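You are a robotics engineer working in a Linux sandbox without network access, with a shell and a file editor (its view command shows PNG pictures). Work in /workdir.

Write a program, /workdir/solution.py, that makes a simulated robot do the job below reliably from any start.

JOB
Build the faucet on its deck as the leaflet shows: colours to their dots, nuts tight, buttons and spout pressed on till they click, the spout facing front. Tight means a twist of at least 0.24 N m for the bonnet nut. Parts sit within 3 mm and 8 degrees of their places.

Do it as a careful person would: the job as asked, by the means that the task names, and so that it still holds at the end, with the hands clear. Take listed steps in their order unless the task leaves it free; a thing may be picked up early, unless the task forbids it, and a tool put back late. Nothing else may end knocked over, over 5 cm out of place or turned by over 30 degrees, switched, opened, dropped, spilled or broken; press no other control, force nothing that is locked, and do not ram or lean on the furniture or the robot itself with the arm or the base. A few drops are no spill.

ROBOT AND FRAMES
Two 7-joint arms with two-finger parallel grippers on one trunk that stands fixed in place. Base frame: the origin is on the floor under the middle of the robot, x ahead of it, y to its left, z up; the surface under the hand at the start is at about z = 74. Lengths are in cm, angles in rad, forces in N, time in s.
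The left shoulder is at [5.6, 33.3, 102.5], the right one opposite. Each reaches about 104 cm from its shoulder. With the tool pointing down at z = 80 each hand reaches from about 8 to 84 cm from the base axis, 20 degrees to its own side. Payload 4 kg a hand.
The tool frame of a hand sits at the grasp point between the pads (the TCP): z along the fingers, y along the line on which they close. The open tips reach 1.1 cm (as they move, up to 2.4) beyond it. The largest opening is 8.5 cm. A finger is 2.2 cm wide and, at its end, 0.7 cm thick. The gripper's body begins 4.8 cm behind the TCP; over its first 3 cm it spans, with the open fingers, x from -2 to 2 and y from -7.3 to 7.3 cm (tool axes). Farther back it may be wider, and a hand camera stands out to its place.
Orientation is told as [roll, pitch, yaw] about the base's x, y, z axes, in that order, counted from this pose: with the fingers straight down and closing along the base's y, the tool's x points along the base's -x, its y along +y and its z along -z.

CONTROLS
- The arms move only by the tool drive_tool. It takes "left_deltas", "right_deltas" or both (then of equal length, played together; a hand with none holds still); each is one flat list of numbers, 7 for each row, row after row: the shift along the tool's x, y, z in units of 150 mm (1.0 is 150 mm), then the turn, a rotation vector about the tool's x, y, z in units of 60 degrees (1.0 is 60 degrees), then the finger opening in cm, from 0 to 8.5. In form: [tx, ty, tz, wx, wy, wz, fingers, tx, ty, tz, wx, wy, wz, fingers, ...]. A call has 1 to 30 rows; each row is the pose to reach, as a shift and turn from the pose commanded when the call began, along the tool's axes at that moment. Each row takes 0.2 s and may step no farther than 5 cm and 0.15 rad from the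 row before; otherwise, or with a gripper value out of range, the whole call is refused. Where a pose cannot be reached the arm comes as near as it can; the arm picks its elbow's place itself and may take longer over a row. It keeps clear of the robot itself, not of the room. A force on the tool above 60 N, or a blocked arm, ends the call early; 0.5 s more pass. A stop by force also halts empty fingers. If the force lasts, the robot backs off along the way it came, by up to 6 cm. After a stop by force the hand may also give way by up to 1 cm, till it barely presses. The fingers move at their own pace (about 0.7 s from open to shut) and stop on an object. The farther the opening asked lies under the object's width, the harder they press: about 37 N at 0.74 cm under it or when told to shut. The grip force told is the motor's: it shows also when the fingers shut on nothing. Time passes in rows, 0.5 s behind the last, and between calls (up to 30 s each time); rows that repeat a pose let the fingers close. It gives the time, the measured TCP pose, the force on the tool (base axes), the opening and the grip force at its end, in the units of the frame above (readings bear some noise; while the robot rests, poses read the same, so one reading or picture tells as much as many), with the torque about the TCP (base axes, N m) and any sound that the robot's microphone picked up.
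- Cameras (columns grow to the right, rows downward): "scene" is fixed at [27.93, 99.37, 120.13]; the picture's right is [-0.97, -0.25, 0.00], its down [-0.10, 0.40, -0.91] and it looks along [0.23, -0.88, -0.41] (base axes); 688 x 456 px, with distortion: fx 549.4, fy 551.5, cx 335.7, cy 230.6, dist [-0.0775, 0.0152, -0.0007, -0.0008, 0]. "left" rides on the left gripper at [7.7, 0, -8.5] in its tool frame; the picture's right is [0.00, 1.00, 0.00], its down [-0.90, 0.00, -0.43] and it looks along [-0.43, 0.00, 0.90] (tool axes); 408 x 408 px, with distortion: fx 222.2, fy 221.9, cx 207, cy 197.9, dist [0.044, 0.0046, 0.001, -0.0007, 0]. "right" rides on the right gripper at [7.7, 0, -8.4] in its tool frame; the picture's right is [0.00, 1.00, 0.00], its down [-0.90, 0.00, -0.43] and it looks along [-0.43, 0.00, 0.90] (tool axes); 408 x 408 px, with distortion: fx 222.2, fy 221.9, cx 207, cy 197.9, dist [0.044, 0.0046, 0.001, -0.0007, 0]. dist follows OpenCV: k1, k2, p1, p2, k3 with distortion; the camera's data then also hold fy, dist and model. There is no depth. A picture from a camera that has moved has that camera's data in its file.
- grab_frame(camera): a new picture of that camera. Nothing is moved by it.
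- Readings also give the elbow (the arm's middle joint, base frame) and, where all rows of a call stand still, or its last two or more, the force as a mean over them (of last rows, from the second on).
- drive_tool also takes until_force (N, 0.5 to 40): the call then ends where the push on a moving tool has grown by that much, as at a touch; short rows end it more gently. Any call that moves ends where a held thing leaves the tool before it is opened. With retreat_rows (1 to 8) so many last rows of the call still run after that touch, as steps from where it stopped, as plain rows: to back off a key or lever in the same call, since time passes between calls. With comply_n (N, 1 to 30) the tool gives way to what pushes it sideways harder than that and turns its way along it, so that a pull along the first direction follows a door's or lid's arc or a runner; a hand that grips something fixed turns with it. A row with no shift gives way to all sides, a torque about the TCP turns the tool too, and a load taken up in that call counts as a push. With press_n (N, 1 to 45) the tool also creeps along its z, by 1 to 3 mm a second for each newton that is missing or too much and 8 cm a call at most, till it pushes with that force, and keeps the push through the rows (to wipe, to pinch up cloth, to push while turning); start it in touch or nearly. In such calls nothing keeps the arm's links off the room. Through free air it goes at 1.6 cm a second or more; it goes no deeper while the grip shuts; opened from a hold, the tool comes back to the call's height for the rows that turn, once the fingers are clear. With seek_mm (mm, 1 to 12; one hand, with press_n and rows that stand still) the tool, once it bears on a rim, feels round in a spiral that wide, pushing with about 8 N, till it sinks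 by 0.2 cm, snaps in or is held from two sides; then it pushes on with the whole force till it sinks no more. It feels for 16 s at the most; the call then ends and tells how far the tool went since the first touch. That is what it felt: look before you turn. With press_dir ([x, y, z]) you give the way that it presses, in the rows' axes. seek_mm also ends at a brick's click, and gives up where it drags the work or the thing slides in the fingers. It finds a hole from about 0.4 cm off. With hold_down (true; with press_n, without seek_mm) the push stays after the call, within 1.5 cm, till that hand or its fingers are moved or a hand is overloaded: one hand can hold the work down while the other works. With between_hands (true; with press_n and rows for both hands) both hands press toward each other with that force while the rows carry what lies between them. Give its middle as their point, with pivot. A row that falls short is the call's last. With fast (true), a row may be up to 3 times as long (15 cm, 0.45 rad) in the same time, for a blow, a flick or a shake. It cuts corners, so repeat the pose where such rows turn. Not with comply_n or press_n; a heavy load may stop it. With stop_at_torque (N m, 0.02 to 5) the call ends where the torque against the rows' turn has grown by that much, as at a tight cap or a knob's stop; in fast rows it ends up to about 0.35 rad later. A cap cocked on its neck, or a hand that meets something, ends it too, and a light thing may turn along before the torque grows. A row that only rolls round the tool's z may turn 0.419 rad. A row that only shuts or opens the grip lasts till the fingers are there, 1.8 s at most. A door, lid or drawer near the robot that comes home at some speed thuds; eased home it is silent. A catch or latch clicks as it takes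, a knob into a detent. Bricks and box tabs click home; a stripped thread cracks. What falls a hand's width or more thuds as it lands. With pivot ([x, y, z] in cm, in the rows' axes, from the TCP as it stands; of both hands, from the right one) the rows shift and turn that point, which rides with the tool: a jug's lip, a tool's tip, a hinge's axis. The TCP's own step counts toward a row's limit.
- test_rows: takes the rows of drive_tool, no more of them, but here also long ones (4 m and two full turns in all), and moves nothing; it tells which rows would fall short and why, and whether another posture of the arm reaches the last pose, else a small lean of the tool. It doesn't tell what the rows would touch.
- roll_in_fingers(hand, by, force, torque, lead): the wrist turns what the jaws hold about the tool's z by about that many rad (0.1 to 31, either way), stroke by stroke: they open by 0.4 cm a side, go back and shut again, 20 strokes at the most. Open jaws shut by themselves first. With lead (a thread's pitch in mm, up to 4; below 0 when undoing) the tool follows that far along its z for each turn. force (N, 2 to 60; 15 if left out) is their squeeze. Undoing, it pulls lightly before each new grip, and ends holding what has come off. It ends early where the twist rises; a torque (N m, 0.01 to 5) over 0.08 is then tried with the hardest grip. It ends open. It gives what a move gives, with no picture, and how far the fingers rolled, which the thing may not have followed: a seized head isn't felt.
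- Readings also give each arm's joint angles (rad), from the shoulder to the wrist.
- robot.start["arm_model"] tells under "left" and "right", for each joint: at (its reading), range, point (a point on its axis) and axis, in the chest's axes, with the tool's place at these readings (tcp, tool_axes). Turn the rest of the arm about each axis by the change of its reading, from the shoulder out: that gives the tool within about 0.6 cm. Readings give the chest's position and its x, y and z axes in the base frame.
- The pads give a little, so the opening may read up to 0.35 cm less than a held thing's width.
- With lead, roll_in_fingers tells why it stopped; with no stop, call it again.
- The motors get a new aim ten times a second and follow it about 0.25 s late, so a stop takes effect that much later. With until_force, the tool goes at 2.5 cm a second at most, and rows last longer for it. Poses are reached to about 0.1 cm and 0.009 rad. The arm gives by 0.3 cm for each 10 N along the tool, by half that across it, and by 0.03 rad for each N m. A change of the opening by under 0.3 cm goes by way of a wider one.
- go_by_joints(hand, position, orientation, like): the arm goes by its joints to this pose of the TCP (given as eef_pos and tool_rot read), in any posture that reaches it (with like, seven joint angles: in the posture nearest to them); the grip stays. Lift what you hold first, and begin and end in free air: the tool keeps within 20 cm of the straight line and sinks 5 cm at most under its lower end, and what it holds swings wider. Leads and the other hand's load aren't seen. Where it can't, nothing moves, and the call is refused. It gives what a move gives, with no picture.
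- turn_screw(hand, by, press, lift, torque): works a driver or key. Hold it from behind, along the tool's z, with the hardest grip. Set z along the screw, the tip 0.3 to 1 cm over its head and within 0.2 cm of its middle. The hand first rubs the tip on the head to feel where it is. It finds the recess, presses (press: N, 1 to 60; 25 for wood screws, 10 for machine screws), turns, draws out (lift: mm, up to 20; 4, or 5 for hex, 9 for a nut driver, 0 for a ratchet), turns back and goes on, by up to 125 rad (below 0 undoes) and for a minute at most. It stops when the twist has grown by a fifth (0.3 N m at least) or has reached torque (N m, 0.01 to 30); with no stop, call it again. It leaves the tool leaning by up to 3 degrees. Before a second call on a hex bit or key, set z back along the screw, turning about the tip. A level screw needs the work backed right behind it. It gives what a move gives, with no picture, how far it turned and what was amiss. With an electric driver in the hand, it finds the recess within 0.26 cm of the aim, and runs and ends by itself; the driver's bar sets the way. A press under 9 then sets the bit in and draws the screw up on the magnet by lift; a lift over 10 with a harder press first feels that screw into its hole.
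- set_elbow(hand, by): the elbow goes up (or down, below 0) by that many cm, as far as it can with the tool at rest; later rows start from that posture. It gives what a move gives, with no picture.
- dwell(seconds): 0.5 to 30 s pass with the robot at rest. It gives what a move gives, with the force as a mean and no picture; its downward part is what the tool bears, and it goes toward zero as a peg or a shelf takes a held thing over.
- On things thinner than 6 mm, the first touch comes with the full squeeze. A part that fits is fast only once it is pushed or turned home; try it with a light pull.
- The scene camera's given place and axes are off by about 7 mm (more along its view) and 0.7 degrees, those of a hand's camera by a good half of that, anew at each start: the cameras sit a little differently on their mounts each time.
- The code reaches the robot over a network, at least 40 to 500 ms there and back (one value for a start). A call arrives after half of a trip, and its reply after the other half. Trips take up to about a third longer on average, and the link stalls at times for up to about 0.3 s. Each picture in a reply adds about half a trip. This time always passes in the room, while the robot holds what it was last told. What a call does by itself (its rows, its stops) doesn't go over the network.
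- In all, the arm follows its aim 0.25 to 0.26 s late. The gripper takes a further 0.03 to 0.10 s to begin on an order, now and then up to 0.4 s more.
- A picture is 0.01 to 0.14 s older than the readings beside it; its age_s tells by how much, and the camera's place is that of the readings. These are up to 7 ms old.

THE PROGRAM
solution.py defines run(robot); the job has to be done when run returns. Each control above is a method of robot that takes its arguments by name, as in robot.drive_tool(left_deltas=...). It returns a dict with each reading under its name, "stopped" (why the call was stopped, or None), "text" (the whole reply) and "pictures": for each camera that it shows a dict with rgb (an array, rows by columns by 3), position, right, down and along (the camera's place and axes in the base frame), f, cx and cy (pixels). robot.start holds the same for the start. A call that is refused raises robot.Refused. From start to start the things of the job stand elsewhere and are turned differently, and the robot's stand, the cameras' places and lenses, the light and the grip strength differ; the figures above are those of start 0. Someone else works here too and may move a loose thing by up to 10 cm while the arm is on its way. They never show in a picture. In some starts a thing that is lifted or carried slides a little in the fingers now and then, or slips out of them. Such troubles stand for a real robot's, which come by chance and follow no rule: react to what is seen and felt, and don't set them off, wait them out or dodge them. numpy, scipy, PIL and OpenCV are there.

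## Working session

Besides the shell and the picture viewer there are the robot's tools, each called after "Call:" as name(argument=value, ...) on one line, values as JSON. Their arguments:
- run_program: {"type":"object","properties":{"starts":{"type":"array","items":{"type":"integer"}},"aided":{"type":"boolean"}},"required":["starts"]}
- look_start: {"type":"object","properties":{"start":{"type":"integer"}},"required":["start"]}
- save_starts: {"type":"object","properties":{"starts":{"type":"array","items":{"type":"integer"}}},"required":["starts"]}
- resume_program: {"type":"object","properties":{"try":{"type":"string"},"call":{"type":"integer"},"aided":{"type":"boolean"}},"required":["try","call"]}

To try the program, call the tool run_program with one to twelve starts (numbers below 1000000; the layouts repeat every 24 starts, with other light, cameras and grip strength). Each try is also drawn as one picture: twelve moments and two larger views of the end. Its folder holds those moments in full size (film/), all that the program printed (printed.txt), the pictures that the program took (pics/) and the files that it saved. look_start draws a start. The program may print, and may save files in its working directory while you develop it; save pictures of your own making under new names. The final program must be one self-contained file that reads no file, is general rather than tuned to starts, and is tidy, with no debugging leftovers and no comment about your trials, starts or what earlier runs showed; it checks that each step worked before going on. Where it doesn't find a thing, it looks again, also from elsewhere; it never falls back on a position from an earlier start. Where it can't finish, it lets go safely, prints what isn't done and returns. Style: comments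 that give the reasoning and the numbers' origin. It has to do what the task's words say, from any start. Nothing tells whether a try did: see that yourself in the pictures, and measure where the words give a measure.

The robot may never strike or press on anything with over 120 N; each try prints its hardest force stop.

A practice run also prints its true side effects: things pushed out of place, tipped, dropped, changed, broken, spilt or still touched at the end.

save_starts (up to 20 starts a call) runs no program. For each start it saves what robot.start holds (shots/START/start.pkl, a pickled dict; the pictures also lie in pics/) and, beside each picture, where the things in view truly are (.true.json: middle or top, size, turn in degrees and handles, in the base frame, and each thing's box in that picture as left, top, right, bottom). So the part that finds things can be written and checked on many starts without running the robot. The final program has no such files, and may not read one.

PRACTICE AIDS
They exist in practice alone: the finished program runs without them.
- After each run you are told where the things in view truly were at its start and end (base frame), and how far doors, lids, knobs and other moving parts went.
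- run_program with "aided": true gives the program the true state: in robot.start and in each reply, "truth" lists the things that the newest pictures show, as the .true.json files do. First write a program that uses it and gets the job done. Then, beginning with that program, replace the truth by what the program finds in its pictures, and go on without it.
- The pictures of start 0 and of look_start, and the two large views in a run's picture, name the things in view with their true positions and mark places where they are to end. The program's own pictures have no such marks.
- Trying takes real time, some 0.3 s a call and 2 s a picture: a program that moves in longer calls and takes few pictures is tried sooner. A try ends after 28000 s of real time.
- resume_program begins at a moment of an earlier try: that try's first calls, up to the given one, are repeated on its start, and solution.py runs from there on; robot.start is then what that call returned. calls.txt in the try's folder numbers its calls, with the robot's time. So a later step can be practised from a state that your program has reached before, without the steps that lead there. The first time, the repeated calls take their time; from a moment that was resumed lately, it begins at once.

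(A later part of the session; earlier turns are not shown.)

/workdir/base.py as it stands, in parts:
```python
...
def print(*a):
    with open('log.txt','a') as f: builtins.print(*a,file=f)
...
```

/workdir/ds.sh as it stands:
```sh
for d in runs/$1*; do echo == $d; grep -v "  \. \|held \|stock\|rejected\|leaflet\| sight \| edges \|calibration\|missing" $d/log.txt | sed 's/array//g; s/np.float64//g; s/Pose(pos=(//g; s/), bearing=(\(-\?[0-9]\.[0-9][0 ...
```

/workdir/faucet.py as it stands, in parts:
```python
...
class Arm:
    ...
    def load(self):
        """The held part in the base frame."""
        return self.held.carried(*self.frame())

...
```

```bash
cd /workdir && awk '{n=substr($2,2)+0; if((n>=613&&n<=634)||(n>=1088&&n<=1092))print}' runs/021_start23/log.txt | sed 's/array//g; s/np.float64//g; s/ F \[.*\] w/ w/' | cut -c1-330; awk '{n=substr($2,2)+0; if((n>=391&&n<=394))print}' runs/021_start22/log.txt | sed 's/array//g; s/np.float64//g; s/ F \[.*\] w/ w/' | cut -c1-250;  python3 - <<'E'
import pickle
s=pickle.load(open('shots/0/start.pkl','rb'))
for h in ('left','right'):
  m=s['arm_model'][h]; print(m if h=='left' else '')
E
```

```text
1674.0 #613   . drive r 3  [54.94, -29.97, 76.44] [0.001, -0.346, 1.588] w 7.47 0.0 j [-0.1  0.8  0.1  1.7 -0.6  0.8 -0.9]  
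1675.7 #614   . drive r 4  [54.94, -29.98, 76.45] [0.001, -0.346, 1.588] w 5.05 38.6 j [-0.1  0.8  0.1  1.7 -0.6  0.8 -0.9]  
1675.7 #614 grip spout flange 5.05 38.6 [ 0.01 -0.    0.02] -1.55 -0.3500000000000001
1675.7 #615 held gripped spout flange across -0.01 q 0.32 true [(([0.04, 0.03, 0.04]), 180, 79.0)]
1677.4 #616   . drive r 5  [54.89, -29.98, 77.72] [0.001, -0.346, 1.588] w 5.05 38.7 j [-0.1  0.8  0.1  1.7 -0.6  0.8 -0.9]  
1687.4 #617   . drive r 30  [44.39, -7.33, 81.25] [0.0, 0.848, -2.419] w 5.05 38.8 j [-0.3  1.6 -1.5  2.5  2.5  1.5 -1.5]  {'right hand out of reach, approached as far as the arm can': 'row 24 (row 24: joint 4 at its end (1 is at the shoulder); short by 1.6 cm and 0.122 rad)'}
1687.4 #617 PRINT spout flange at the middle post: the right arm did not get there (out of reach)
1689.3 #618   . drive r 7  [44.42, -7.29, 84.42] [0.002, 0.846, -2.419] w 5.05 38.5 j [-0.3  1.5 -1.6  2.5  2.4  1.4 -1.5]  
1690.7 #619   . drive r 9  [44.38, -7.02, 84.06] [-0.002, 0.855, -2.43] w 5.05 39.2 j [-0.3  1.5 -1.5  2.5  2.4  1.4 -1.6]  {'right hand out of reach, approached as far as the arm can': 'row 3 (row 3: joint 4 at its end (1 is at the shoulder); short by 2.6 cm and 0.105 rad)'}
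1690.7 #619 PRINT spout flange at the middle post: the right arm did not get there (out of reach)
1692.7 #620   . drive r 7  [44.5, -6.98, 87.22] [0.0, 0.855, -2.428] w 5.05 39.2 j [-0.3  1.4 -1.6  2.5  2.3  1.4 -1.6]  
1694.3 #621   . drive r 12  [43.59, -5.47, 84.71] [-0.007, 0.883, -2.339] w 5.05 38.6 j [-0.4  1.5 -1.5  2.5  2.4  1.3 -1.5]  {'right hand out of reach, approached as far as the arm can': 'row 4 (row 4: joint 4 at its end (1 is at the shoulder); short by 2.8 cm and 0.105 rad)'}
1694.3 #621 PRINT spout flange at the middle post: the right arm did not get there (out of reach)
1696.2 #622   . drive r 7  [43.57, -5.21, 87.81] [-0.007, 0.883, -2.339] w 5.05 38.7 j [-0.4  1.4 -1.6  2.5  2.3  1.3 -1.5]  
1697.8 #623   . drive r 12  [43.2, -4.62, 86.9] [-0.007, 0.89, -2.358] w 5.05 37.5 j [-0.3  1.3 -1.5  2.5  2.4  1.3 -1.6]  {'right hand out of reach, approached as far as the arm can': 'row 3 (row 3: joint 4 at its end (1 is at the shoulder); short by 1.9 cm and 0.035 rad)'}
1697.8 #623 PRINT spout flange at the middle post: the right arm did not get there (out of reach)
1699.7 #624   . drive r 7  [43.2, -4.76, 90.02] [-0.009, 0.892, -2.358] w 5.05 39.6 j [-0.3  1.3 -1.6  2.5  2.3  1.2 -1.6]  
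1702.7 #625   . drive r 12  [43.98, 6.43, 79.48] [-0.007, 1.119, -2.33] w 5.05 38.7 j [-0.1  1.8 -1.3  2.4  3.1  1.5 -1.6]  {'right hand out of reach, approached as far as the arm can': 'row 10 (row 10: joint 5 at its end (1 is at the shoulder); short by 1.4 cm and 0.035 rad)'}
1702.7 #625 PRINT spout flange at the middle post: the right arm did not get there (out of reach)
1704.7 #626   . drive r 7  [44.12, 6.38, 82.47] [-0.007, 1.119, -2.33] w 5.05 38.5 j [-0.1  1.8 -1.4  2.4  3.   1.5 -1.6]  
1707.5 #627   . drive r 9  [43.38, 8.48, 79.49] [-0.018, 1.148, -2.887] w 5.05 38.4 j [ 0.6  1.5 -1.1  2.1  2.5  2.  -2.4]  
1710.3 #628   . drive r 19 {'until_force': 3} [43.43, 8.63, 77.27] [-0.007, 1.143, -2.878] w 5.07 38.4 j [ 0.7  1.4 -0.9  2.1  2.4  1.9 -2.6] stopped in row 11 (right hand): the force on the tool changed by as much as was asked 
1711.3 #629   . drive r 2  [43.45, 8.63, 77.28] [-0.007, 1.143, -2.876] w 5.07 39.3 j [ 0.7  1.4 -0.9  2.1  2.4  1.9 -2.6]  
1712.9 #630   . drive r 4  [43.44, 8.63, 77.28] [-0.007, 1.143, -2.876] w 6.76 0.1 j [ 0.7  1.4 -0.9  2.1  2.4  1.9 -2.6]  
1714.5 #631   . drive r 5  [43.19, 8.43, 83.33] [-0.007, 1.143, -2.878] w 6.76 0.0 j [ 0.7  1.3 -0.9  2.1  2.3  1.8 -2.6]  
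1721.0 #632   . drive r 30  [41.96, -52.18, 99.92] [-0.012, 0.009, -3.14] w 6.76 0.0 j [-1.3  1.  -1.8  1.7  1.   1.7 -0.5]  
1722.0 #633   . drive r 2  [42.0, -52.17, 99.83] [-0.005, 0.002, -3.14] w 6.76 0.0 j [-1.3  1.  -1.8  1.7  1.   1.7 -0.5]  
1727.0 #634   . go_by r 0  [41.99, -51.96, 99.98] [0.002, -0.003, -3.142] w 6.76 0.2 j [-0.6  0.3 -0.1  1.7  0.   1.2  0.5]  
3124.9 #1088   . drive r 4  [39.06, -20.92, 77.22] [0.0, -0.054, -1.845] w 4.05 38.5 j [-0.4  1.4 -1.6  2.1  1.4  1.5 -0.4]  
3124.9 #1088 grip sprayer collar 4.05 38.5 [ 0.04 -0.03  0.01] 1.3 -0.0500000000000001
3124.9 #1089 held gripped sprayer collar across 0.07 q 0.49 true [(([-0.1 ,  0.02,  0.03]), 70, 37.0)]
3126.6 #1090   . drive r 5  [38.99, -20.91, 78.7] [0.0, -0.054, -1.845] w 4.05 38.9 j [-0.4  1.4 -1.6  2.1  1.4  1.5 -0.4]  
3129.8 #1091   . drive r 17  [40.5, -7.99, 81.13] [0.003, 0.673, -2.529] w 4.05 38.7 j [-0.2  1.4 -1.5  2.5  2.2  1.5 -1.8]  {'right hand out of reach, approached as far as the arm can': 'row 11 (row 11: joint 4 at its end (1 is at the shoulder); short by 1.6 cm and 0.122 rad)'}
3129.8 #1091 PRINT sprayer collar at the sprayer hole: the right arm did not get there (out of reach)
3131.8 #1092   . drive r 7  [40.41, -8.03, 84.04] [0.003, 0.672, -2.529] w 4.05 39.5 j [-0.2  1.3 -1.6  2.5  2.1  1.5 -1.8]  
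 973.2 #391   . drive l 19 {'until_force': 4} [31.54, 16.5, 85.67] [-0.005, 0.443, 3.142] w 0.0 30.6 j [-0.   0.8 -1.5  2.5  1.4  1.3 -2.5]  {'left hand out of reach, approached as far as the arm can': 'row 9 (row 9: joint 4 at its end (1 is at the s
 973.2 #392 likeliest red cartridge 2 strange [((0.74), ([39.35, 11.9 , 75.51]), (1.41)), ((0.74), ([39.35, 11.9 , 75.51]), (1.41)), ((0.74), ([39.35, 11.9 , 75.51]), (1.41)), ((0.74), ([39.35, 11.9 , 75.51]), (1.41))]
 973.2 #392 !found red cartridge [39.35 11.9  75.51] lean 80 true [(([-0.05, -0.  , -0.01]), 81)]
 973.2 #392 plan red cartridge [36.35 13.8  74.92] right 3.49 Pose(pos=([40.76, 11.01, 76.97]), bearing=(-0.5645539653918488), tilt=(-0.15000000000000008)) Pose(pos=([35.69, 14.51, 79.58]), bearing=(1.0089461683926697), tilt=(1.15))
 985.9 #393   . drive l 22  [41.86, 51.88, 100.19] [-0.002, -0.002, -3.142] w 0.0 30.7 j [-1.3  1.  -1.8  1.7  1.   1.7 -0.5]  
 985.9 #393 PRINT red cartridge at the left valve: the left arm refused a move (it found no way there; nothing moved)
 985.9 #393 !STEP FAILED red cartridge at the left valve 10 attempts at the red cartridge at the left valve failed
 991.3 #394   . go_by l 0  [41.99, 51.95, 100.0] [0.0, -0.004, 3.138] w 0.0 31.0 j [-0.6  0.3 -0.1  1.7  0.   1.2  0.5]  
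 991.3 #394 plan bonnet nut [60.63 37.84 74.  ] left 0.57 Pose(pos=([60.63, 37.84, 76.6 ]), bearing=(0.0821735121879045), tilt=0.0) Pose(pos=([57.5 , 15.73, 82.75]), bearing=(-0.32656874657638557), tilt=0.0)
{'at': [-0.86376, 0.51138, -1.42611, 1.55107, 0.50667, 1.51599, 2.56982], 'range': [[-3.05433, 3.05433], [-2.19911, 2.19911], [-3.05433, 3.05433], [0.03491, 2.53073], [-3.05433, 3.05433], [-2.04204, 2.04204], [-3.05433, 3.05433]], 'point': [[6.0, 33.0, -12.84], [5.59, 33.35, 0.0], [11.79, 41.59, 18.35], [18.19, 48.94, 37.0], [35.42, 37.22, 36.2], [44.31, 31.48, 35.63], [44.32, 31.46, 18.89]], 'axis': [[0.0, 0.0, -1.0], [-0.7603, 0.6495, 0.0], [0.3179, 0.3721, 0.8721], [0.4509, 0.7498, -0.4843], [0.8402, -0.5397, -0.0533], [0.5404, 0.8414, 0.0003], [0.0013, -0.0005, -1.0]], 'slides': [False, False, False, False, False, False, False], 'tcp': [44.34, 31.45, 4.68], 'tool_axes': [[-1.0, -0.0008, -0.0013], [-0.0008, 1.0, -0.0005], [0.0013, -0.0005, -1.0]]}
```

```bash
cd /workdir; ls; wc -l src/*.py; cat build.sh; cat wrapper.py; cat wrapper_drop.py; cat dropcfg.py
```

```text
__pycache__
base.py
build.sh
cal0.py
col.py
dev.py
dims.py
dropcfg.py
ds.sh
e1.py
ed.py
faucet.py
geo.py
m1.py
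mont.py
pics
replay.py
runs
shots
show.sh
side.py
solution.py
sp.py
src
src_old
start0
summ.py
t1.py
t2.py
t3.py
t4.py
t5.py
t6.py
t7.py
t_an.py
t_cov.py
t_cov2.py
t_det.py
t_draw.py
t_find.py
t_hand.py
t_held.py
t_ins.py
t_mask.py
t_prof.py
t_reg.py
t_stray.py
t_stray2.py
t_stray3.py
tab.py
v
vis.py
wrapper.py
wrapper_drop.py
wrapper_exp.py
wrapper_survey.py
    87 src/a_head.py
   221 src/b_shapes.py
   220 src/c_view.py
   271 src/d_find.py
   145 src/d_find2.py
   267 src/e_plan.py
   162 src/f_arm.py
   266 src/g_bench.py
   353 src/h_job.py
  1992 total
cd /workdir; cat src/*.py > faucet.py
import sys
sys.path.insert(0,'/workdir')
import cv2; cv2.setNumThreads(1)
import dev
def run(robot): dev.run(robot)
import sys,os
sys.path.insert(0,'/workdir')
import cv2; cv2.setNumThreads(1)
import dev, faucet as F, numpy as np, pickle
from faucet import *
from dev import log
ONLY=os.environ.get('ONLY')
exec(open('/workdir/dropcfg.py').read())
class J(Job):
    def pick(s,thing,planner):
        c=Job.pick(s,thing,planner)
        if s.doom: c.arm.doom=int(s.rng.integers(5,13)); s.doom=False
        return c
    def search(s,part):
        first=dev.State.n; st=s.state(part)
        try: return Job.search(s,part)
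        finally: pickle.dump(dict(st,range=(first,dev.State.n)),open('search%04d.pkl'%first,'wb'))
    def state(j,lost): return dict(peg=j.peg,deck=(j.deck.pos,j.deck.yaw,j.deck.sides),leaflet=j.leaflet,mat=j.mat,fixtures=j.fixtures,pedestals=j.pedestals,loose=[(t.kind.name,t.colour,t.pos,t.axes) for t in j.loose],mounted=[(t.kind.name,t.colour,t.pos,t.axes) for t in j.mounted],lost=(lost.kind.name,lost.colour,lost.pos,lost.axes))
    def mount(s,thing,step):
        if s.skip and not s.doom: log('!ready, not mounted',thing.name); s.loose.remove(thing); s.fixtures=s.fixtures+thing.columns(); return
        Job.mount(s,thing,step)
drive0=Arm.drive
def drive(arm,poses,**o):
    n=getattr(arm,'doom',0)
    if n and arm.held and not o:
        if len(poses)<=n+2: arm.doom=max(1,n-len(poses)); 
        if len(poses)>n+2 or (n==1 and len(poses)>3):
            arm.doom=0; poses=poses[:n+2]; rows=[]; org,A=arm.aim.pos,arm.aim.axes; w=min(8.5,arm.read('width')+1.5)
            for i,p in enumerate(poses):
                rows+=[*((p.pos-org)@A/15),*(Rotation.from_matrix(A.T@p.axes).as_rotvec()/(PI/3)),arm.opening if i<len(poses)-3 else w]
            arm.call('drive_tool',**{arm.hand+'_deltas':[float(x) for x in rows]}); arm.aim=arm.pose(); arm.opening=w
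            log('!DROP',arm.held.name,arm.load().pos); raise arm.lose()
    return drive0(arm,poses,**o)
Arm.drive=drive
def drops(robot):
    j=J(robot); j.explore(); j.rng=np.random.default_rng(int(abs(j.deck.pos[1])*100)+SEED); failed=set(); done=set()
    for step in leaflet_steps(j.deck.sides):
        j.mirages.clear(); [a.balked.clear() for a in j.arms]
        j.doom=step.kind.name.split()[-1] in KINDS and step.kind not in done; done.add(step.kind)
        j.skip=step.site in failed or not MOUNT
        if j.skip and not j.doom: continue
        t=dev.State.t
        try:
            j.place(step)
            if step.kind is NUT and not j.skip: j.tighten(j.mounted[-1],step)
            log('!STEP ok',step,'%.0f s'%(dev.State.t-t))
        except Exception as e:
            log('!STEP FAILED',step,e if isinstance(e,GiveUp) else __import__('traceback').format_exc()); failed.add(step.site); j.withdraw()
            for t in dev.State.truth:
                if step.kind.name in t['name'] and all(apart(t['centre'],o.middle)>1 for o in j.loose+j.mounted): j.fixtures=j.fixtures+[(circle(np.array(t['centre']),max(t['size'])/2),t['foot_top_z'][1])]
        for a in j.arms: a.doom=0
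    j.withdraw()
def run(robot): dev.run(robot,drops)
SEED=0; MOUNT=False
KINDS='gasket cartridge nut cover handle button bush flange spout collar sprayer'.split()
```

```bash
cd /workdir; cat src/a_head.py src/b_shapes.py src/c_view.py
```

```text
"""Builds the kitchen faucet of the leaflet on its deck.

The hand cameras survey the bench and are calibrated on the deck.  Each part is then
found by its colours, measured by fitting its outline to close pictures, gripped with
the hand and the lean that reach it, set in by feel and looked at once more.

Lengths are in cm, angles in rad, forces in N.  The sizes of the parts, the deck and the
gripper were measured in calibrated camera pictures, to about half a millimetre.
"""
import itertools
from contextlib import suppress
from dataclasses import dataclass, replace

import cv2
import numpy as np
from scipy.optimize import least_squares
from scipy.spatial.transform import Rotation

PI = np.pi
EX, EY, UP = np.eye(3)
TABLE = 74.0
BENCH = np.array([[26.0, -78.0], [98.0, 70.0]])   # corners of the stretch that the arms can work

# The deck, from the foot of its middle post: x to the back, y to the left; heights over the floor.
DECK_TOP = TABLE + 3.4
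VALVE_TOP = DECK_TOP + 2.95
POST_TOP = DECK_TOP + 6.0
VALVE_Y, DOT_X, HOLE_Y = 10.2, -4.2, -18.8
SITES = (VALVE_Y, 0, -VALVE_Y, HOLE_Y)
DECK_MIDDLE_Y, DECK_HALF = -4.0, (5.5, 18.5)

# The leaflet's stand: half its width, its height, and how far it leans back per cm of height.
LEAFLET_HALF, LEAFLET_HEIGHT, LEAFLET_LEAN = 20.5, 26.5, 0.54

# The spout: radius of its bend, and the height over its foot at which the bend begins.
BEND, BEND_Z = 4.5, 8.6


class Trouble(Exception):
    """A step went wrong in a way that another attempt may mend."""

    def __init__(self, message, astray=None):
        super().__init__(message)
        self.astray = astray   # a part that has to be looked for, at its last known place


class GiveUp(Exception):
    """The job cannot be carried on."""


def unit(v):
    v = np.asarray(v, float)
    return v / np.maximum(np.linalg.norm(v, axis=-1, keepdims=True), 1e-9)


def turn(rotvec):
    return Rotation.from_rotvec(rotvec).as_matrix()


def heading(angle):
    return np.array([np.cos(angle), np.sin(angle), 0.0])


def circle(centre, radius, count=16):
    return centre + radius * np.array([heading(2 * PI * k / count) for k in range(count)])


def wrap(angle, period=2 * PI):
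    return (angle + period / 2) % period - period / 2


def apart(a, b):
    """Distance seen from above."""
    return float(np.hypot(a[0] - b[0], a[1] - b[1]))


def depth_inside(outline, places):
    """How far places lie inside a convex outline, seen from above; below 0 outside."""
    inward = unit(np.cross(UP, np.roll(outline, -1, 0) - outline))
    inward *= np.sign(np.sum(inward * (outline.mean(0) - outline)))
    return (places @ inward.T - np.sum(inward * outline, 1)).min(-1)


def ramp(x, zero, one):
    return np.clip((x - zero) / (one - zero), 0, 1).astype(np.float32)


# ---------------------------------------------------------------------------------- shapes

class Lathe:
    """A round body about its own z, with the edges that a camera sees on it.

    outer and bore are lists of (radius, height); rings are the corners that show as edges.
    """

    def __init__(self, outer, bore=((0, 0), (0, 1)), rings=(), at=(0, 0, 0), axis=UP):
        self.outer, self.bore, self.rings = np.array(outer, float), np.array(bore, float), rings
        self.at = np.array(at, float)
        self.axes = Rotation.align_vectors([axis], [UP])[0].as_matrix()

    def inside(self, points):
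        q = (points - self.at) @ self.axes
        rho, z = np.hypot(q[..., 0], q[..., 1]), q[..., 2]
        bore = np.interp(z, self.bore[:, 1], self.bore[:, 0])
        skin = 0.035   # so that a point on the surface does not hide itself
        return ((z > self.outer[0, 1] + skin) & (z < self.outer[-1, 1] - skin)
                & (rho < np.interp(z, self.outer[:, 1], self.outer[:, 0]) - skin)
                & ((bore == 0) | (rho > bore + skin)))

    def edges(self, eye):
        """Points and directions of the rings and of the flanks' outline, six to the cm."""
        eye = (eye - self.at) @ self.axes
        points, along = [np.zeros((0, 3))], [np.zeros((0, 3))]
        for r, z in self.rings:
            a = np.linspace(0, 2 * PI, 4 * int(max(5, 9 * r)), endpoint=False)
            points.append(np.c_[r * np.cos(a), r * np.sin(a), np.full(len(a), z)])
            along.append(np.c_[-np.sin(a), np.cos(a), 0 * a])
        facing, off = np.arctan2(eye[1], eye[0]), max(np.hypot(eye[0], eye[1]), 1e-6)
        for (r0, z0), (r1, z1) in zip(self.outer, self.outer[1:]):
            grazing = (r0 + (r1 - r0) / max(z1 - z0, 1e-6) * (eye[2] - z0)) / off
            if z1 - z0 < 0.5 or abs(grazing) > 0.9:
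                continue
            for a in (facing + np.arccos(grazing), facing - np.arccos(grazing)):
                foot, top = r0 * heading(a) + z0 * UP, r1 * heading(a) + z1 * UP
                n = max(1, int(6 * np.linalg.norm(np.cross(top - foot, unit(eye - foot)))))
                points.append(foot + (np.arange(n)[:, None] + 0.5) / n * (top - foot))
                along.append(np.tile(unit(top - foot), (n, 1)))
        return np.vstack(points) @ self.axes.T + self.at, np.vstack(along) @ self.axes.T

    def surface(self, scale=1.0):
        """Points on the outer surface, for the room that the body takes."""
        return np.vstack([circle(z * UP, scale * r, 12) for r, z in self.outer]) @ self.axes.T + self.at


def seen_edges(shape, eye):
    """The edges of a shape (a list of lathes) that it does not hide from the eye itself."""
    points, along = (np.vstack(x) for x in zip(*(piece.edges(eye) for piece in shape)))
    steps = np.linspace(0.35, 3.3, 40)[:, None] ** 2
    sight = points[:, None] + unit(eye - points)[:, None] * steps
    hidden = np.any([piece.inside(sight).any(1) for piece in shape], 0)
    return points[~hidden], along[~hidden]


def flat(*radii):
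    return [Lathe([(0, 0), (0, 0.01)], rings=[(r, 0) for r in radii])]


def spout_line(angles):
    """The middle of the spout's bend; its foot is at the origin and its outlet toward +x."""
    return np.c_[BEND * (1 - np.cos(angles)), 0 * angles, BEND_Z + BEND * np.sin(angles)]


def spout_shape():
    line = spout_line(np.linspace(0, PI, 11))
    bend = [Lathe([(0.9, -0.1), (0.9, np.linalg.norm(b - a) + 0.1)], at=a, axis=unit(b - a))
            for a, b in zip(line, line[1:])]
    return bend + [Lathe([(1.35, 0), (1.35, 3.7), (1.05, 4.7), (0.9, 4.7), (0.9, BEND_Z)],
                         rings=[(1.35, 0), (1.05, 4.7)]),
                   Lathe([(1.1, 6.2), (1.1, 7.7), (0.9, 7.7), (0.9, BEND_Z)],
                         rings=[(1.1, 6.2), (1.1, 7.7)], at=2 * BEND * EX)]


def handle_shape():
    arm = [(0.45, 1.0), (0.45, 2.3), (0.65, 2.45), (0.65, 2.75), (0.38, 3.0)]
    return [Lathe([(1.1, 0), (1.1, 2)], [(0.43, 0), (0.43, 2)], [(1.1, 0), (1.1, 2), (0.43, 2)])] + [
        Lathe(arm, rings=[(0.65, 2.6), (0.38, 3.0)], at=1.2 * UP, axis=heading(k * PI / 2)) for k in range(4)]


@dataclass(eq=False)
class Kind:
    """One sort of part.

    tint is its main colour class.  zones tell how it looks from above when it stands: (tint,
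    height, inner radius, outer radius), where a tint with a leading "-" must be absent and
    "own" stands for the part's red or blue.  width is what the jaws close on, tip the height
    of their ends over the part's foot, and lean the most that the tool may lean when the part
    is set into its place.
    """
    name: str
    shape: list
    tint: str
    zones: list
    width: float
    tip: float
    lean: float

    def __post_init__(self):
        self.surface = np.vstack([piece.surface() for piece in self.shape])
        self.height = self.surface[:, 2].max()
        self.radius = np.hypot(*self.surface[:, :2].T).max()
        self.middle = (self.surface.min(0) + self.surface.max(0)) / 2
        self.reach = np.linalg.norm(self.surface - self.middle, axis=1).max()
        foot = self.surface[self.surface[:, 2] < 0.15]
        self.topples = np.arctan2(np.hypot(*foot[:, :2].T).max(), self.middle[2])   # the lean at which it falls over


GASKET = Kind(
    "gasket", [Lathe([(2.6, 0), (2.6, 0.4)], [(1.5, 0), (1.5, 0.4)], [(2.6, 0), (2.6, 0.4), (1.5, 0.4)])],
    "dark", [("dark", 0.4, 1.7, 2.35), ("-dark", 0.4, 0, 1.0), ("-dark", 0.3, 3.1, 3.5)],
    width=5.2, tip=-0.25, lean=0.65)
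CARTRIDGE = Kind(
    "cartridge", [Lathe([(0.95, 0.1), (0.95, 2.1), (1.28, 2.1), (1.28, 2.5), (0.72, 2.5), (0.72, 3.7), (0.38, 3.7),
                         (0.38, 7.1)], rings=[(0.95, 0.1), (1.28, 2.1), (1.28, 2.5), (0.36, 7.07)])],
    "own", [("own", 2.4, 0.6, 1.1), ("warm", 6.4, 0, 0.2), ("-own", 2.3, 2.0, 2.5)],
    width=0.8, tip=4.6, lean=0.65)
NUT = Kind(
    "bonnet nut", [Lathe([(1.8, 0), (1.8, 1.6)], [(1.45, 0), (1.45, 1.2), (0.8, 1.2), (0.8, 1.6)],
                         [(1.78, 0), (1.8, 1.57), (0.8, 1.6), (1.45, 0)])],
    "warm", [("warm", 1.6, 1.0, 1.6), ("-warm", 0.8, 2.5, 2.9), ("-pale", 1.6, 0, 0.5)],
    width=3.55, tip=0.3, lean=0.36)
COVER = Kind(
    "valve cover", [Lathe([(2.6, 0), (2.6, 1.2), (2.35, 1.6), (2.2, 4.2), (0.55, 4.7)],
                          [(2.05, 0), (2.05, 4.0), (0.55, 4.0), (0.55, 4.7)], [(2.6, 0), (2.2, 4.2), (0.55, 4.7)])],
    "grey", [("grey", 4.45, 0.8, 1.9), ("mat", 2.3, 3.6, 4.1), ("-dark", 4.45, 0.8, 1.9)],
    width=4.55, tip=2.0, lean=0.65)
HANDLE = Kind(
    "cross handle", handle_shape(),
    "grey", [("grey", 2.0, 0.5, 1.0), ("cross", 1.3, 1.5, 2.8), ("mat", 1.0, 3.6, 4.0)],
    width=3.3, tip=0.3, lean=0.36)
BUTTON = Kind(
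    "index button", [Lathe([(0.93, 0), (0.93, 1.1), (0.5, 1.33)], [(0.43, 0), (0.43, 0.9), (0, 0.9)],
                           [(0.92, 0.03), (0.93, 1.08), (0.43, 0)])],
    "own", [("own", 1.0, 0, 0.65), ("-own", 0.7, 1.45, 1.9), ("-warm", 5.2, 0, 0.3)],
    width=1.88, tip=0.25, lean=0.36)
BUSH = Kind(
    "swivel bush", [Lathe([(1.39, 0), (1.39, 2)], [(0.95, 0), (0.95, 2)], [(1.39, 0), (1.39, 2), (0.98, 2)])],
    "grey", [("white", 2.0, 1.0, 1.3), ("-white", 2.0, 0, 0.5), ("mat", 1.0, 2.1, 2.7)],
    width=2.75, tip=0.4, lean=0.65)
FLANGE = Kind(
    "spout flange", [Lathe([(2.6, 0), (2.6, 0.85), (2.1, 1.4)], [(1.5, 0), (1.5, 1.4)],
                           [(2.6, 0), (2.6, 0.85), (2.1, 1.4), (1.5, 1.4)])],
    "grey", [("grey", 1.25, 1.65, 2.35), ("mat", 0.7, 0, 0.8), ("mat", 0.5, 3.1, 3.6)],
    width=5.18, tip=0.17, lean=0.36)
SPOUT = Kind("spout", spout_shape(), "grey", [], width=1.8, tip=7.9, lean=0.36)
COLLAR = Kind(
    "sprayer collar", [Lathe([(1.35, 0), (1.35, 1.8), (2.1, 1.8), (2.1, 3)], [(0.95, 0), (0.95, 2.6), (1.2, 3)],
                             [(1.35, 0), (2.1, 1.8), (2.1, 3), (0.95, 2.6)])],
    "dark", [("-mat", 3.0, 1.2, 1.9), ("dark", 2.8, 0.8, 1.9), ("mat", 2.3, 2.8, 3.3)],
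    width=4.15, tip=1.95, lean=0.36)
SPRAYER = Kind(
    "side sprayer", [Lathe([(0.85, 0), (0.85, 2.2), (1.28, 2.2), (1.4, 8.5), (1.5, 8.6), (1.75, 9.3), (1.75, 10.3),
                            (1.4, 10.8)], rings=[(0.85, 0), (1.28, 2.2), (1.5, 8.6), (1.75, 9.3), (1.75, 10.3)])],
    "grey", [("grey", 10.6, 0, 1.2), ("dark", 10.0, 1.3, 1.6), ("-black", 10.8, 0, 0.5), ("-dark", 9.7, 2.4, 2.9)],
    width=3.45, tip=8.2, lean=0.65)
REVERSIBLE = (GASKET, BUSH)   # the same either way up
SNAPS = (BUTTON, SPOUT)       # pressed on till they click

# The parts that lie about on the bench: (kind, colour, how many).
KIT = [(GASKET, None, 3), (CARTRIDGE, "red", 1), (CARTRIDGE, "blue", 1), (NUT, None, 2), (COVER, None, 2),
       (HANDLE, None, 2), (BUTTON, "red", 1), (BUTTON, "blue", 1), (BUSH, None, 1), (FLANGE, None, 1),
       (COLLAR, None, 1), (SPRAYER, None, 1)]
RACK_TOP = TABLE + 1.4    # the gaskets lie on pedestals
HOLDER_TOP = TABLE + 1.1  # the spout stands on a peg in a wooden block
PEG_TOP = HOLDER_TOP + 3.5


@dataclass(eq=False)
class Thing:
    """A part and where it is: the middle of its foot and its axes."""
    kind: Kind
    colour: str
    pos: np.ndarray
    axes: np.ndarray

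    @property
    def name(self):
        return f"{self.colour} {self.kind.name}" if self.colour else self.kind.name

    @property
    def tint(self):
        return self.colour or self.kind.tint

    @property
    def yaw(self):
        return np.arctan2(self.axes[1, 0], self.axes[0, 0])

    @property
    def middle(self):
        return self.pos + self.axes @ self.kind.middle

    @property
    def lean(self):
        return np.arccos(np.clip(self.axes[2, 2], -1, 1))

    @property
    def upright(self):
        return self.lean < 0.12

    def turned(self, rotvec, pivot):
        return replace(self, pos=pivot + turn(rotvec) @ (self.pos - pivot), axes=turn(rotvec) @ self.axes)

    def surface(self):
        return self.kind.surface @ self.axes.T + self.pos

    def columns(self):
        """The room that it takes, as (outline, top) for each of its pieces."""
        clouds = [piece.surface() @ self.axes.T + self.pos for piece in self.kind.shape]
        return [(cloud, cloud[:, 2].max()) for cloud in clouds]

    def within(self, pos, axes):
        """The same part, told in the frame with that origin and those axes."""
        return replace(self, pos=(self.pos - pos) @ axes, axes=axes.T @ self.axes)

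    def carried(self, pos, axes):
        """The reverse of within."""
        return replace(self, pos=pos + axes @ self.pos, axes=axes @ self.axes)


# -------------------------------------------------------------------------------- pictures

def tip_reach(opening):
    """How far the finger ends lie beyond the TCP: 1.1 open, 2.4 shut, on links 5.7 long."""
    return np.sqrt(5.715 ** 2 - (opening / 2 - 0.55) ** 2) - 3.28


def mat_colour(images):
    """Log colour of the green mat, the white balance for all of one camera's pictures."""
    logs = np.vstack([log_colour(rgb)[:200:3, ::3].reshape(-1, 3) for rgb in images])
    green = logs[(logs[:, 0] < -0.02) & (logs[:, 1] < 0.02) & (logs[:, 2] > 3.5)]
    if len(green) < 500:
        raise GiveUp("the bench is not in view")
    return np.median(green, 0)


def log_colour(rgb):
    logs = np.log(cv2.GaussianBlur(np.asarray(rgb, np.float32), (0, 0), 0.6) + 8)
    return np.dstack([logs[..., 0] - logs[..., 1], logs[..., 2] - logs[..., 1], logs[..., 1]])


class Camera:
    """A hand camera: its nominal mount, the error of that mount, and the mat's colour in it."""

    def __init__(self, picture, tool_pos, tool_axes):
        axes = np.array([picture["right"], picture["down"], picture["along"]], float).T
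        self.mount_pos = (np.array(picture["position"]) - tool_pos) @ tool_axes
        self.mount_axes = tool_axes.T @ Rotation.from_matrix(axes).as_matrix()
        self.error = np.zeros(6)   # shift and turn, in the camera's own axes
        self.mat = mat_colour([picture["rgb"]])


class View:
    """One picture of a hand camera, with the geometry and the colour classes read from it.

    Its place is taken from the tool's readings, so that what is seen and what is gripped share one frame.
    """

    def __init__(self, picture, camera, opening, tool_pos, tool_axes):
        self.camera, self.opening, self.tool_pos, self.tool_axes = camera, opening, tool_pos, tool_axes
        self.rgb = np.asarray(picture["rgb"], np.uint8)
        self.brightness = float(np.median(np.sqrt(self.rgb[:200:2, ::2] + 6.0)))
        self.size = np.array(self.rgb.shape[1::-1])
        self.focal = np.array([picture["f"], picture.get("fy", picture["f"])], float)
        self.centre = np.array([picture["cx"], picture["cy"]], float)
        self.dist = np.array(picture.get("dist", np.zeros(5)), float)
        self.refresh()

    def refresh(self):
        """Take over the camera's present calibration."""
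        camera, axes = self.camera, self.tool_axes @ self.camera.mount_axes
        self.eye = self.tool_pos + self.tool_axes @ camera.mount_pos + axes @ camera.error[:3]
        self.axes = axes @ turn(camera.error[3:])
        self._tints = None

    def pixels(self, points):
        return self.project(*np.moveaxis(np.asarray(points, float), -1, 0))

    def project(self, *place):
        """The pixels of points given as x, y and z apart, so that a grid needs no array of its points."""
        x, y, depth = (sum((place[k] - float(self.eye[k])) * float(axis[k]) for k in range(3)) for axis in self.axes.T)
        x, y = (np.clip(q / np.maximum(depth, 1e-3), -2, 2) for q in (x, y))
        (k1, k2, p1, p2), (fx, fy), (cx, cy) = self.dist[:4].tolist(), self.focal.tolist(), self.centre.tolist()
        rr = x * x + y * y
        grow = 1 + rr * (k1 + k2 * rr) + 2 * (p1 * y + p2 * x)
        return np.stack([(x * grow + p2 * rr) * fx + cx, (y * grow + p1 * rr) * fy + cy], -1)

    def rays(self, pixels):
        lens = np.array([[self.focal[0], 0, self.centre[0]], [0, self.focal[1], self.centre[1]], [0, 0, 1]])
        q = cv2.undistortPoints(np.array(pixels, float).reshape(-1, 1, 2), lens, self.dist).reshape(-1, 2)
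        return np.c_[q, np.ones(len(q))] @ self.axes.T

    def behind_gripper(self, points, margin):
        """Whether the sight of each point crosses the fingers, their links or the palm."""
        eye = (self.eye - self.tool_pos) @ self.tool_axes
        sight = (points - self.tool_pos) @ self.tool_axes - eye
        half, tip = self.opening / 2, tip_reach(self.opening)
        hidden = np.zeros(len(points), bool)
        for x in (2.0, 1.12, 0.4, -0.4, -1.12, -2.0):
            t = (x - eye[0]) / np.minimum(sight[:, 0], -1e-6)
            y, z = np.abs(eye[1] + t * sight[:, 1]), eye[2] + t * sight[:, 2]
            back = tip - z
            gap = np.interp(z, [-7.3, tip - 4.4], [0.6, half]) - margin
            flank = half + 1.5 + 1.3 * np.maximum(back - 3.2, 0) + margin
            begins = -margin if abs(x) < 2 else 3.7 - margin
            hidden |= (t < 1) & (((back > begins) & (y > gap) & (y < flank)) | (z < margin - 4.8))
        return hidden

    def shows(self, points, margin=0.1):
        uv = self.pixels(points)
        return (uv > 3).all(-1) & (uv < self.size - 4).all(-1) & ~self.behind_gripper(points, margin)

    def mask(self, test):
        """A picture that is 1 round the rays that pass a test; every fourth pixel is tried."""
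        cols, rows = np.meshgrid(np.arange(1.5, self.size[0], 4), np.arange(1.5, self.size[1], 4))
        passed = test(self.rays(np.c_[cols.ravel(), rows.ravel()])).reshape(cols.shape).astype(np.float32)
        return (cv2.resize(passed, tuple(self.size)) >= 0.25).astype(np.float32)

    def mark_strange(self, room, mat):
        """Add the tint "strange": what shows where the room has nothing but bare mat."""
        def bare(rays):
            steps = rays / -np.minimum(rays[:, 2:], -0.05)
            clear = [room.tops(self.eye + (self.eye[2] - z) * steps, 0.25) < z for z in np.arange(TABLE + 0.2, self.eye[2] - 5, 0.5)]
            return np.all(clear, 0) & (depth_inside(mat, self.eye + (self.eye[2] - TABLE) * steps) > 1)

        known = self.mask(lambda rays: ~bare(rays))
        self.tints["strange"] = ((255 - self.tints["mat"]) * (1 - known)).astype(np.uint8)

    @property
    def tints(self):
        """Soft maps (0 to 255) of the colour classes, and of where the gripper leaves the view free.

        Against the mat, in logs of red/green and blue/green: grey lies at (0.17, 0.11),
        red at (0.95, 0), blue at (-0.1, 0.55), wood at (0.39, -0.26), brass at (0.37, -0.52).
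        """
        if self._tints is None:
            a, b, level = np.moveaxis(log_colour(self.rgb) - self.camera.mat.astype(np.float32), -1, 0)
            free = 1 - self.mask(lambda rays: self.behind_gripper(self.eye + 100 * rays, 0.3))
            mat = ramp(np.hypot(a, b), 0.15, 0.09)
            # Shadows of the arms darken whole stretches, so brightness counts against the mat nearby.
            small = cv2.resize(np.dstack([mat * free * level, mat * free]), (34, 34), interpolation=cv2.INTER_AREA)
            small = cv2.resize(cv2.GaussianBlur(small, (0, 0), 2.5), tuple(self.size))
            level = level - small[..., 0] / (small[..., 1] + 0.02)
            red = ramp(a, 0.45, 0.62) * ramp(b, -0.35, -0.22)
            warm = ramp(b, -0.1, -0.2) * (1 - red)
            grey = ramp(np.hypot(a - 0.18, b - 0.11), 0.17, 0.11) * ramp(a + 0.6 * b, 0.09, 0.16)
            tints = dict(
                free=free, mat=mat, red=red, blue=ramp(b - a, 0.25, 0.4), warm=warm, grey=grey,
                wood=warm * ramp(b, -0.46, -0.38), pale=ramp(level, -0.5, -0.2) * warm,
                white=grey * ramp(level, 0.12, 0.3), paper=(1 - mat) * ramp(level, -0.2, 0.0),
                dark=ramp(np.hypot(a - 0.2, b - 0.1), 0.22, 0.15) * ramp(level, -0.1, -0.3),
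                black=ramp(level, -0.9, -1.25))
            self._tints = {name: (255 * tint).astype(np.uint8) for name, tint in tints.items()}
        return self._tints

    def sample(self, tint, uv):
        """A tint (0 to 1) at a table of pixels, and how far each is in free view."""
        value, free = (cv2.remap(self.tints[name], uv.astype(np.float32), None, cv2.INTER_LINEAR) / np.float32(255)
                       for name in (tint, "free"))
        return value * free, free

    def edge_strength(self, uv, normal):
        """0 to 1 for an edge across each normal; it saturates, so that glints do not outweigh the rest."""
        low = np.clip(uv.min((0, 1)).astype(int) - 4, 0, self.size - 8)
        high = np.clip(uv.max((0, 1)).astype(int) + 5, low + 8, self.size)
        image = np.sqrt(self.rgb[low[1]:high[1], low[0]:high[0]].astype(np.float32) + 6) / self.brightness
        image = cv2.GaussianBlur(cv2.resize(image, None, fx=2, fy=2, interpolation=cv2.INTER_CUBIC), (0, 0), 1.1)
        uv = 2 * (uv - low.astype(np.float32)) + 0.5
        gx, gy = (cv2.remap(cv2.Sobel(image, cv2.CV_32F, *order) / 4, uv, None, cv2.INTER_LINEAR)
                  for order in ((1, 0), (0, 1)))
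        nx, ny = normal[:, :1].astype(np.float32), normal[:, 1:].astype(np.float32)
        across, lengthwise = gx * nx + gy * ny, gy * nx - gx * ny
        g = np.sqrt(np.einsum("...c,...c", across, across)) - 0.7 * np.sqrt(np.einsum("...c,...c", lengthwise, lengthwise))
        g = np.maximum(g, 0)
        return g / (g + 0.08)


def slide(direction, span):
    """A freedom for fit: a shift by up to span."""
    return np.r_[direction, 0, 0, 0] * span


def spin(axis, span):
    """A freedom for fit: a turn by up to span."""
    return np.r_[0, 0, 0, axis] * span


def on_table(span):
    return [slide(EX, span), slide(EY, span)]


def search_rounds(count):
    """The rounds of a search over count freedoms: (moves as shares of their spans, span left for the next)."""
    if count > 4:   # a full grid would be too large
        moves = np.random.default_rng(0).normal(0, 0.5, (6, 400, count))
        return [(np.vstack([np.zeros(count), some]), 0.6) for some in moves]
    return [(np.array(list(itertools.product(np.linspace(-1, 1, 2 * n + 1), repeat=count))), 1.3 / n)
            for n in ((15, 12, 6, 4)[count - 1], 3, 3, 3)]


def edges_in_view(view, shape, pos, axes):
    """A shape's edge points that a picture shows, their pixels, and the edges' normals in the picture."""
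    points, along = seen_edges(shape, (view.eye - pos) @ axes)
    points, along = points @ axes.T + pos, along @ axes.T
    free = view.shows(points)
    uv = view.pixels(points[free])
    tangent = unit(view.pixels(points[free] + 0.01 * along[free]) - uv)
    return points[free], uv, np.c_[-tangent[:, 1], tangent[:, 0]]


def fit(views, shape, pos, axes, freedoms, pivot=None):
    """Move a shape within its freedoms till its edges lie on the pictures' edges.

    Returns place, axes and mean edge strength.
    """
    pos, freedoms = np.array(pos, float), np.array(freedoms, float)
    pivot = pos if pivot is None else pivot
    quality = 0.0
    for grid, shrink in search_rounds(len(freedoms)):
        total, count = np.zeros(len(grid)), 0
        for view in views:
            points, uv, normal = edges_in_view(view, shape, pos, axes)
            if len(points) < 8:
                continue
            flows = np.array([view.pixels(points + 0.1 * (f[:3] + np.cross(f[3:], points - pivot))) - uv
                              for f in freedoms]) / 0.1
            for k in range(0, len(grid), 700):
                moved = (uv + np.einsum("gf,fpc->gpc", grid[k:k + 700], flows)).astype(np.float32)
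                total[k:k + 700] += view.edge_strength(moved, normal).sum(1)
            count += len(points)
        if not count:
            break
        best = np.argmax(total - 1e-6 * (grid ** 2).sum(1))
        move, quality = grid[best] @ freedoms, total[best] / count
        pos, pivot = turn(move[3:]) @ (pos - pivot) + pivot + move[:3], pivot + move[:3]
        axes = turn(move[3:]) @ axes
        freedoms = freedoms * shrink
    return pos, axes, quality
```

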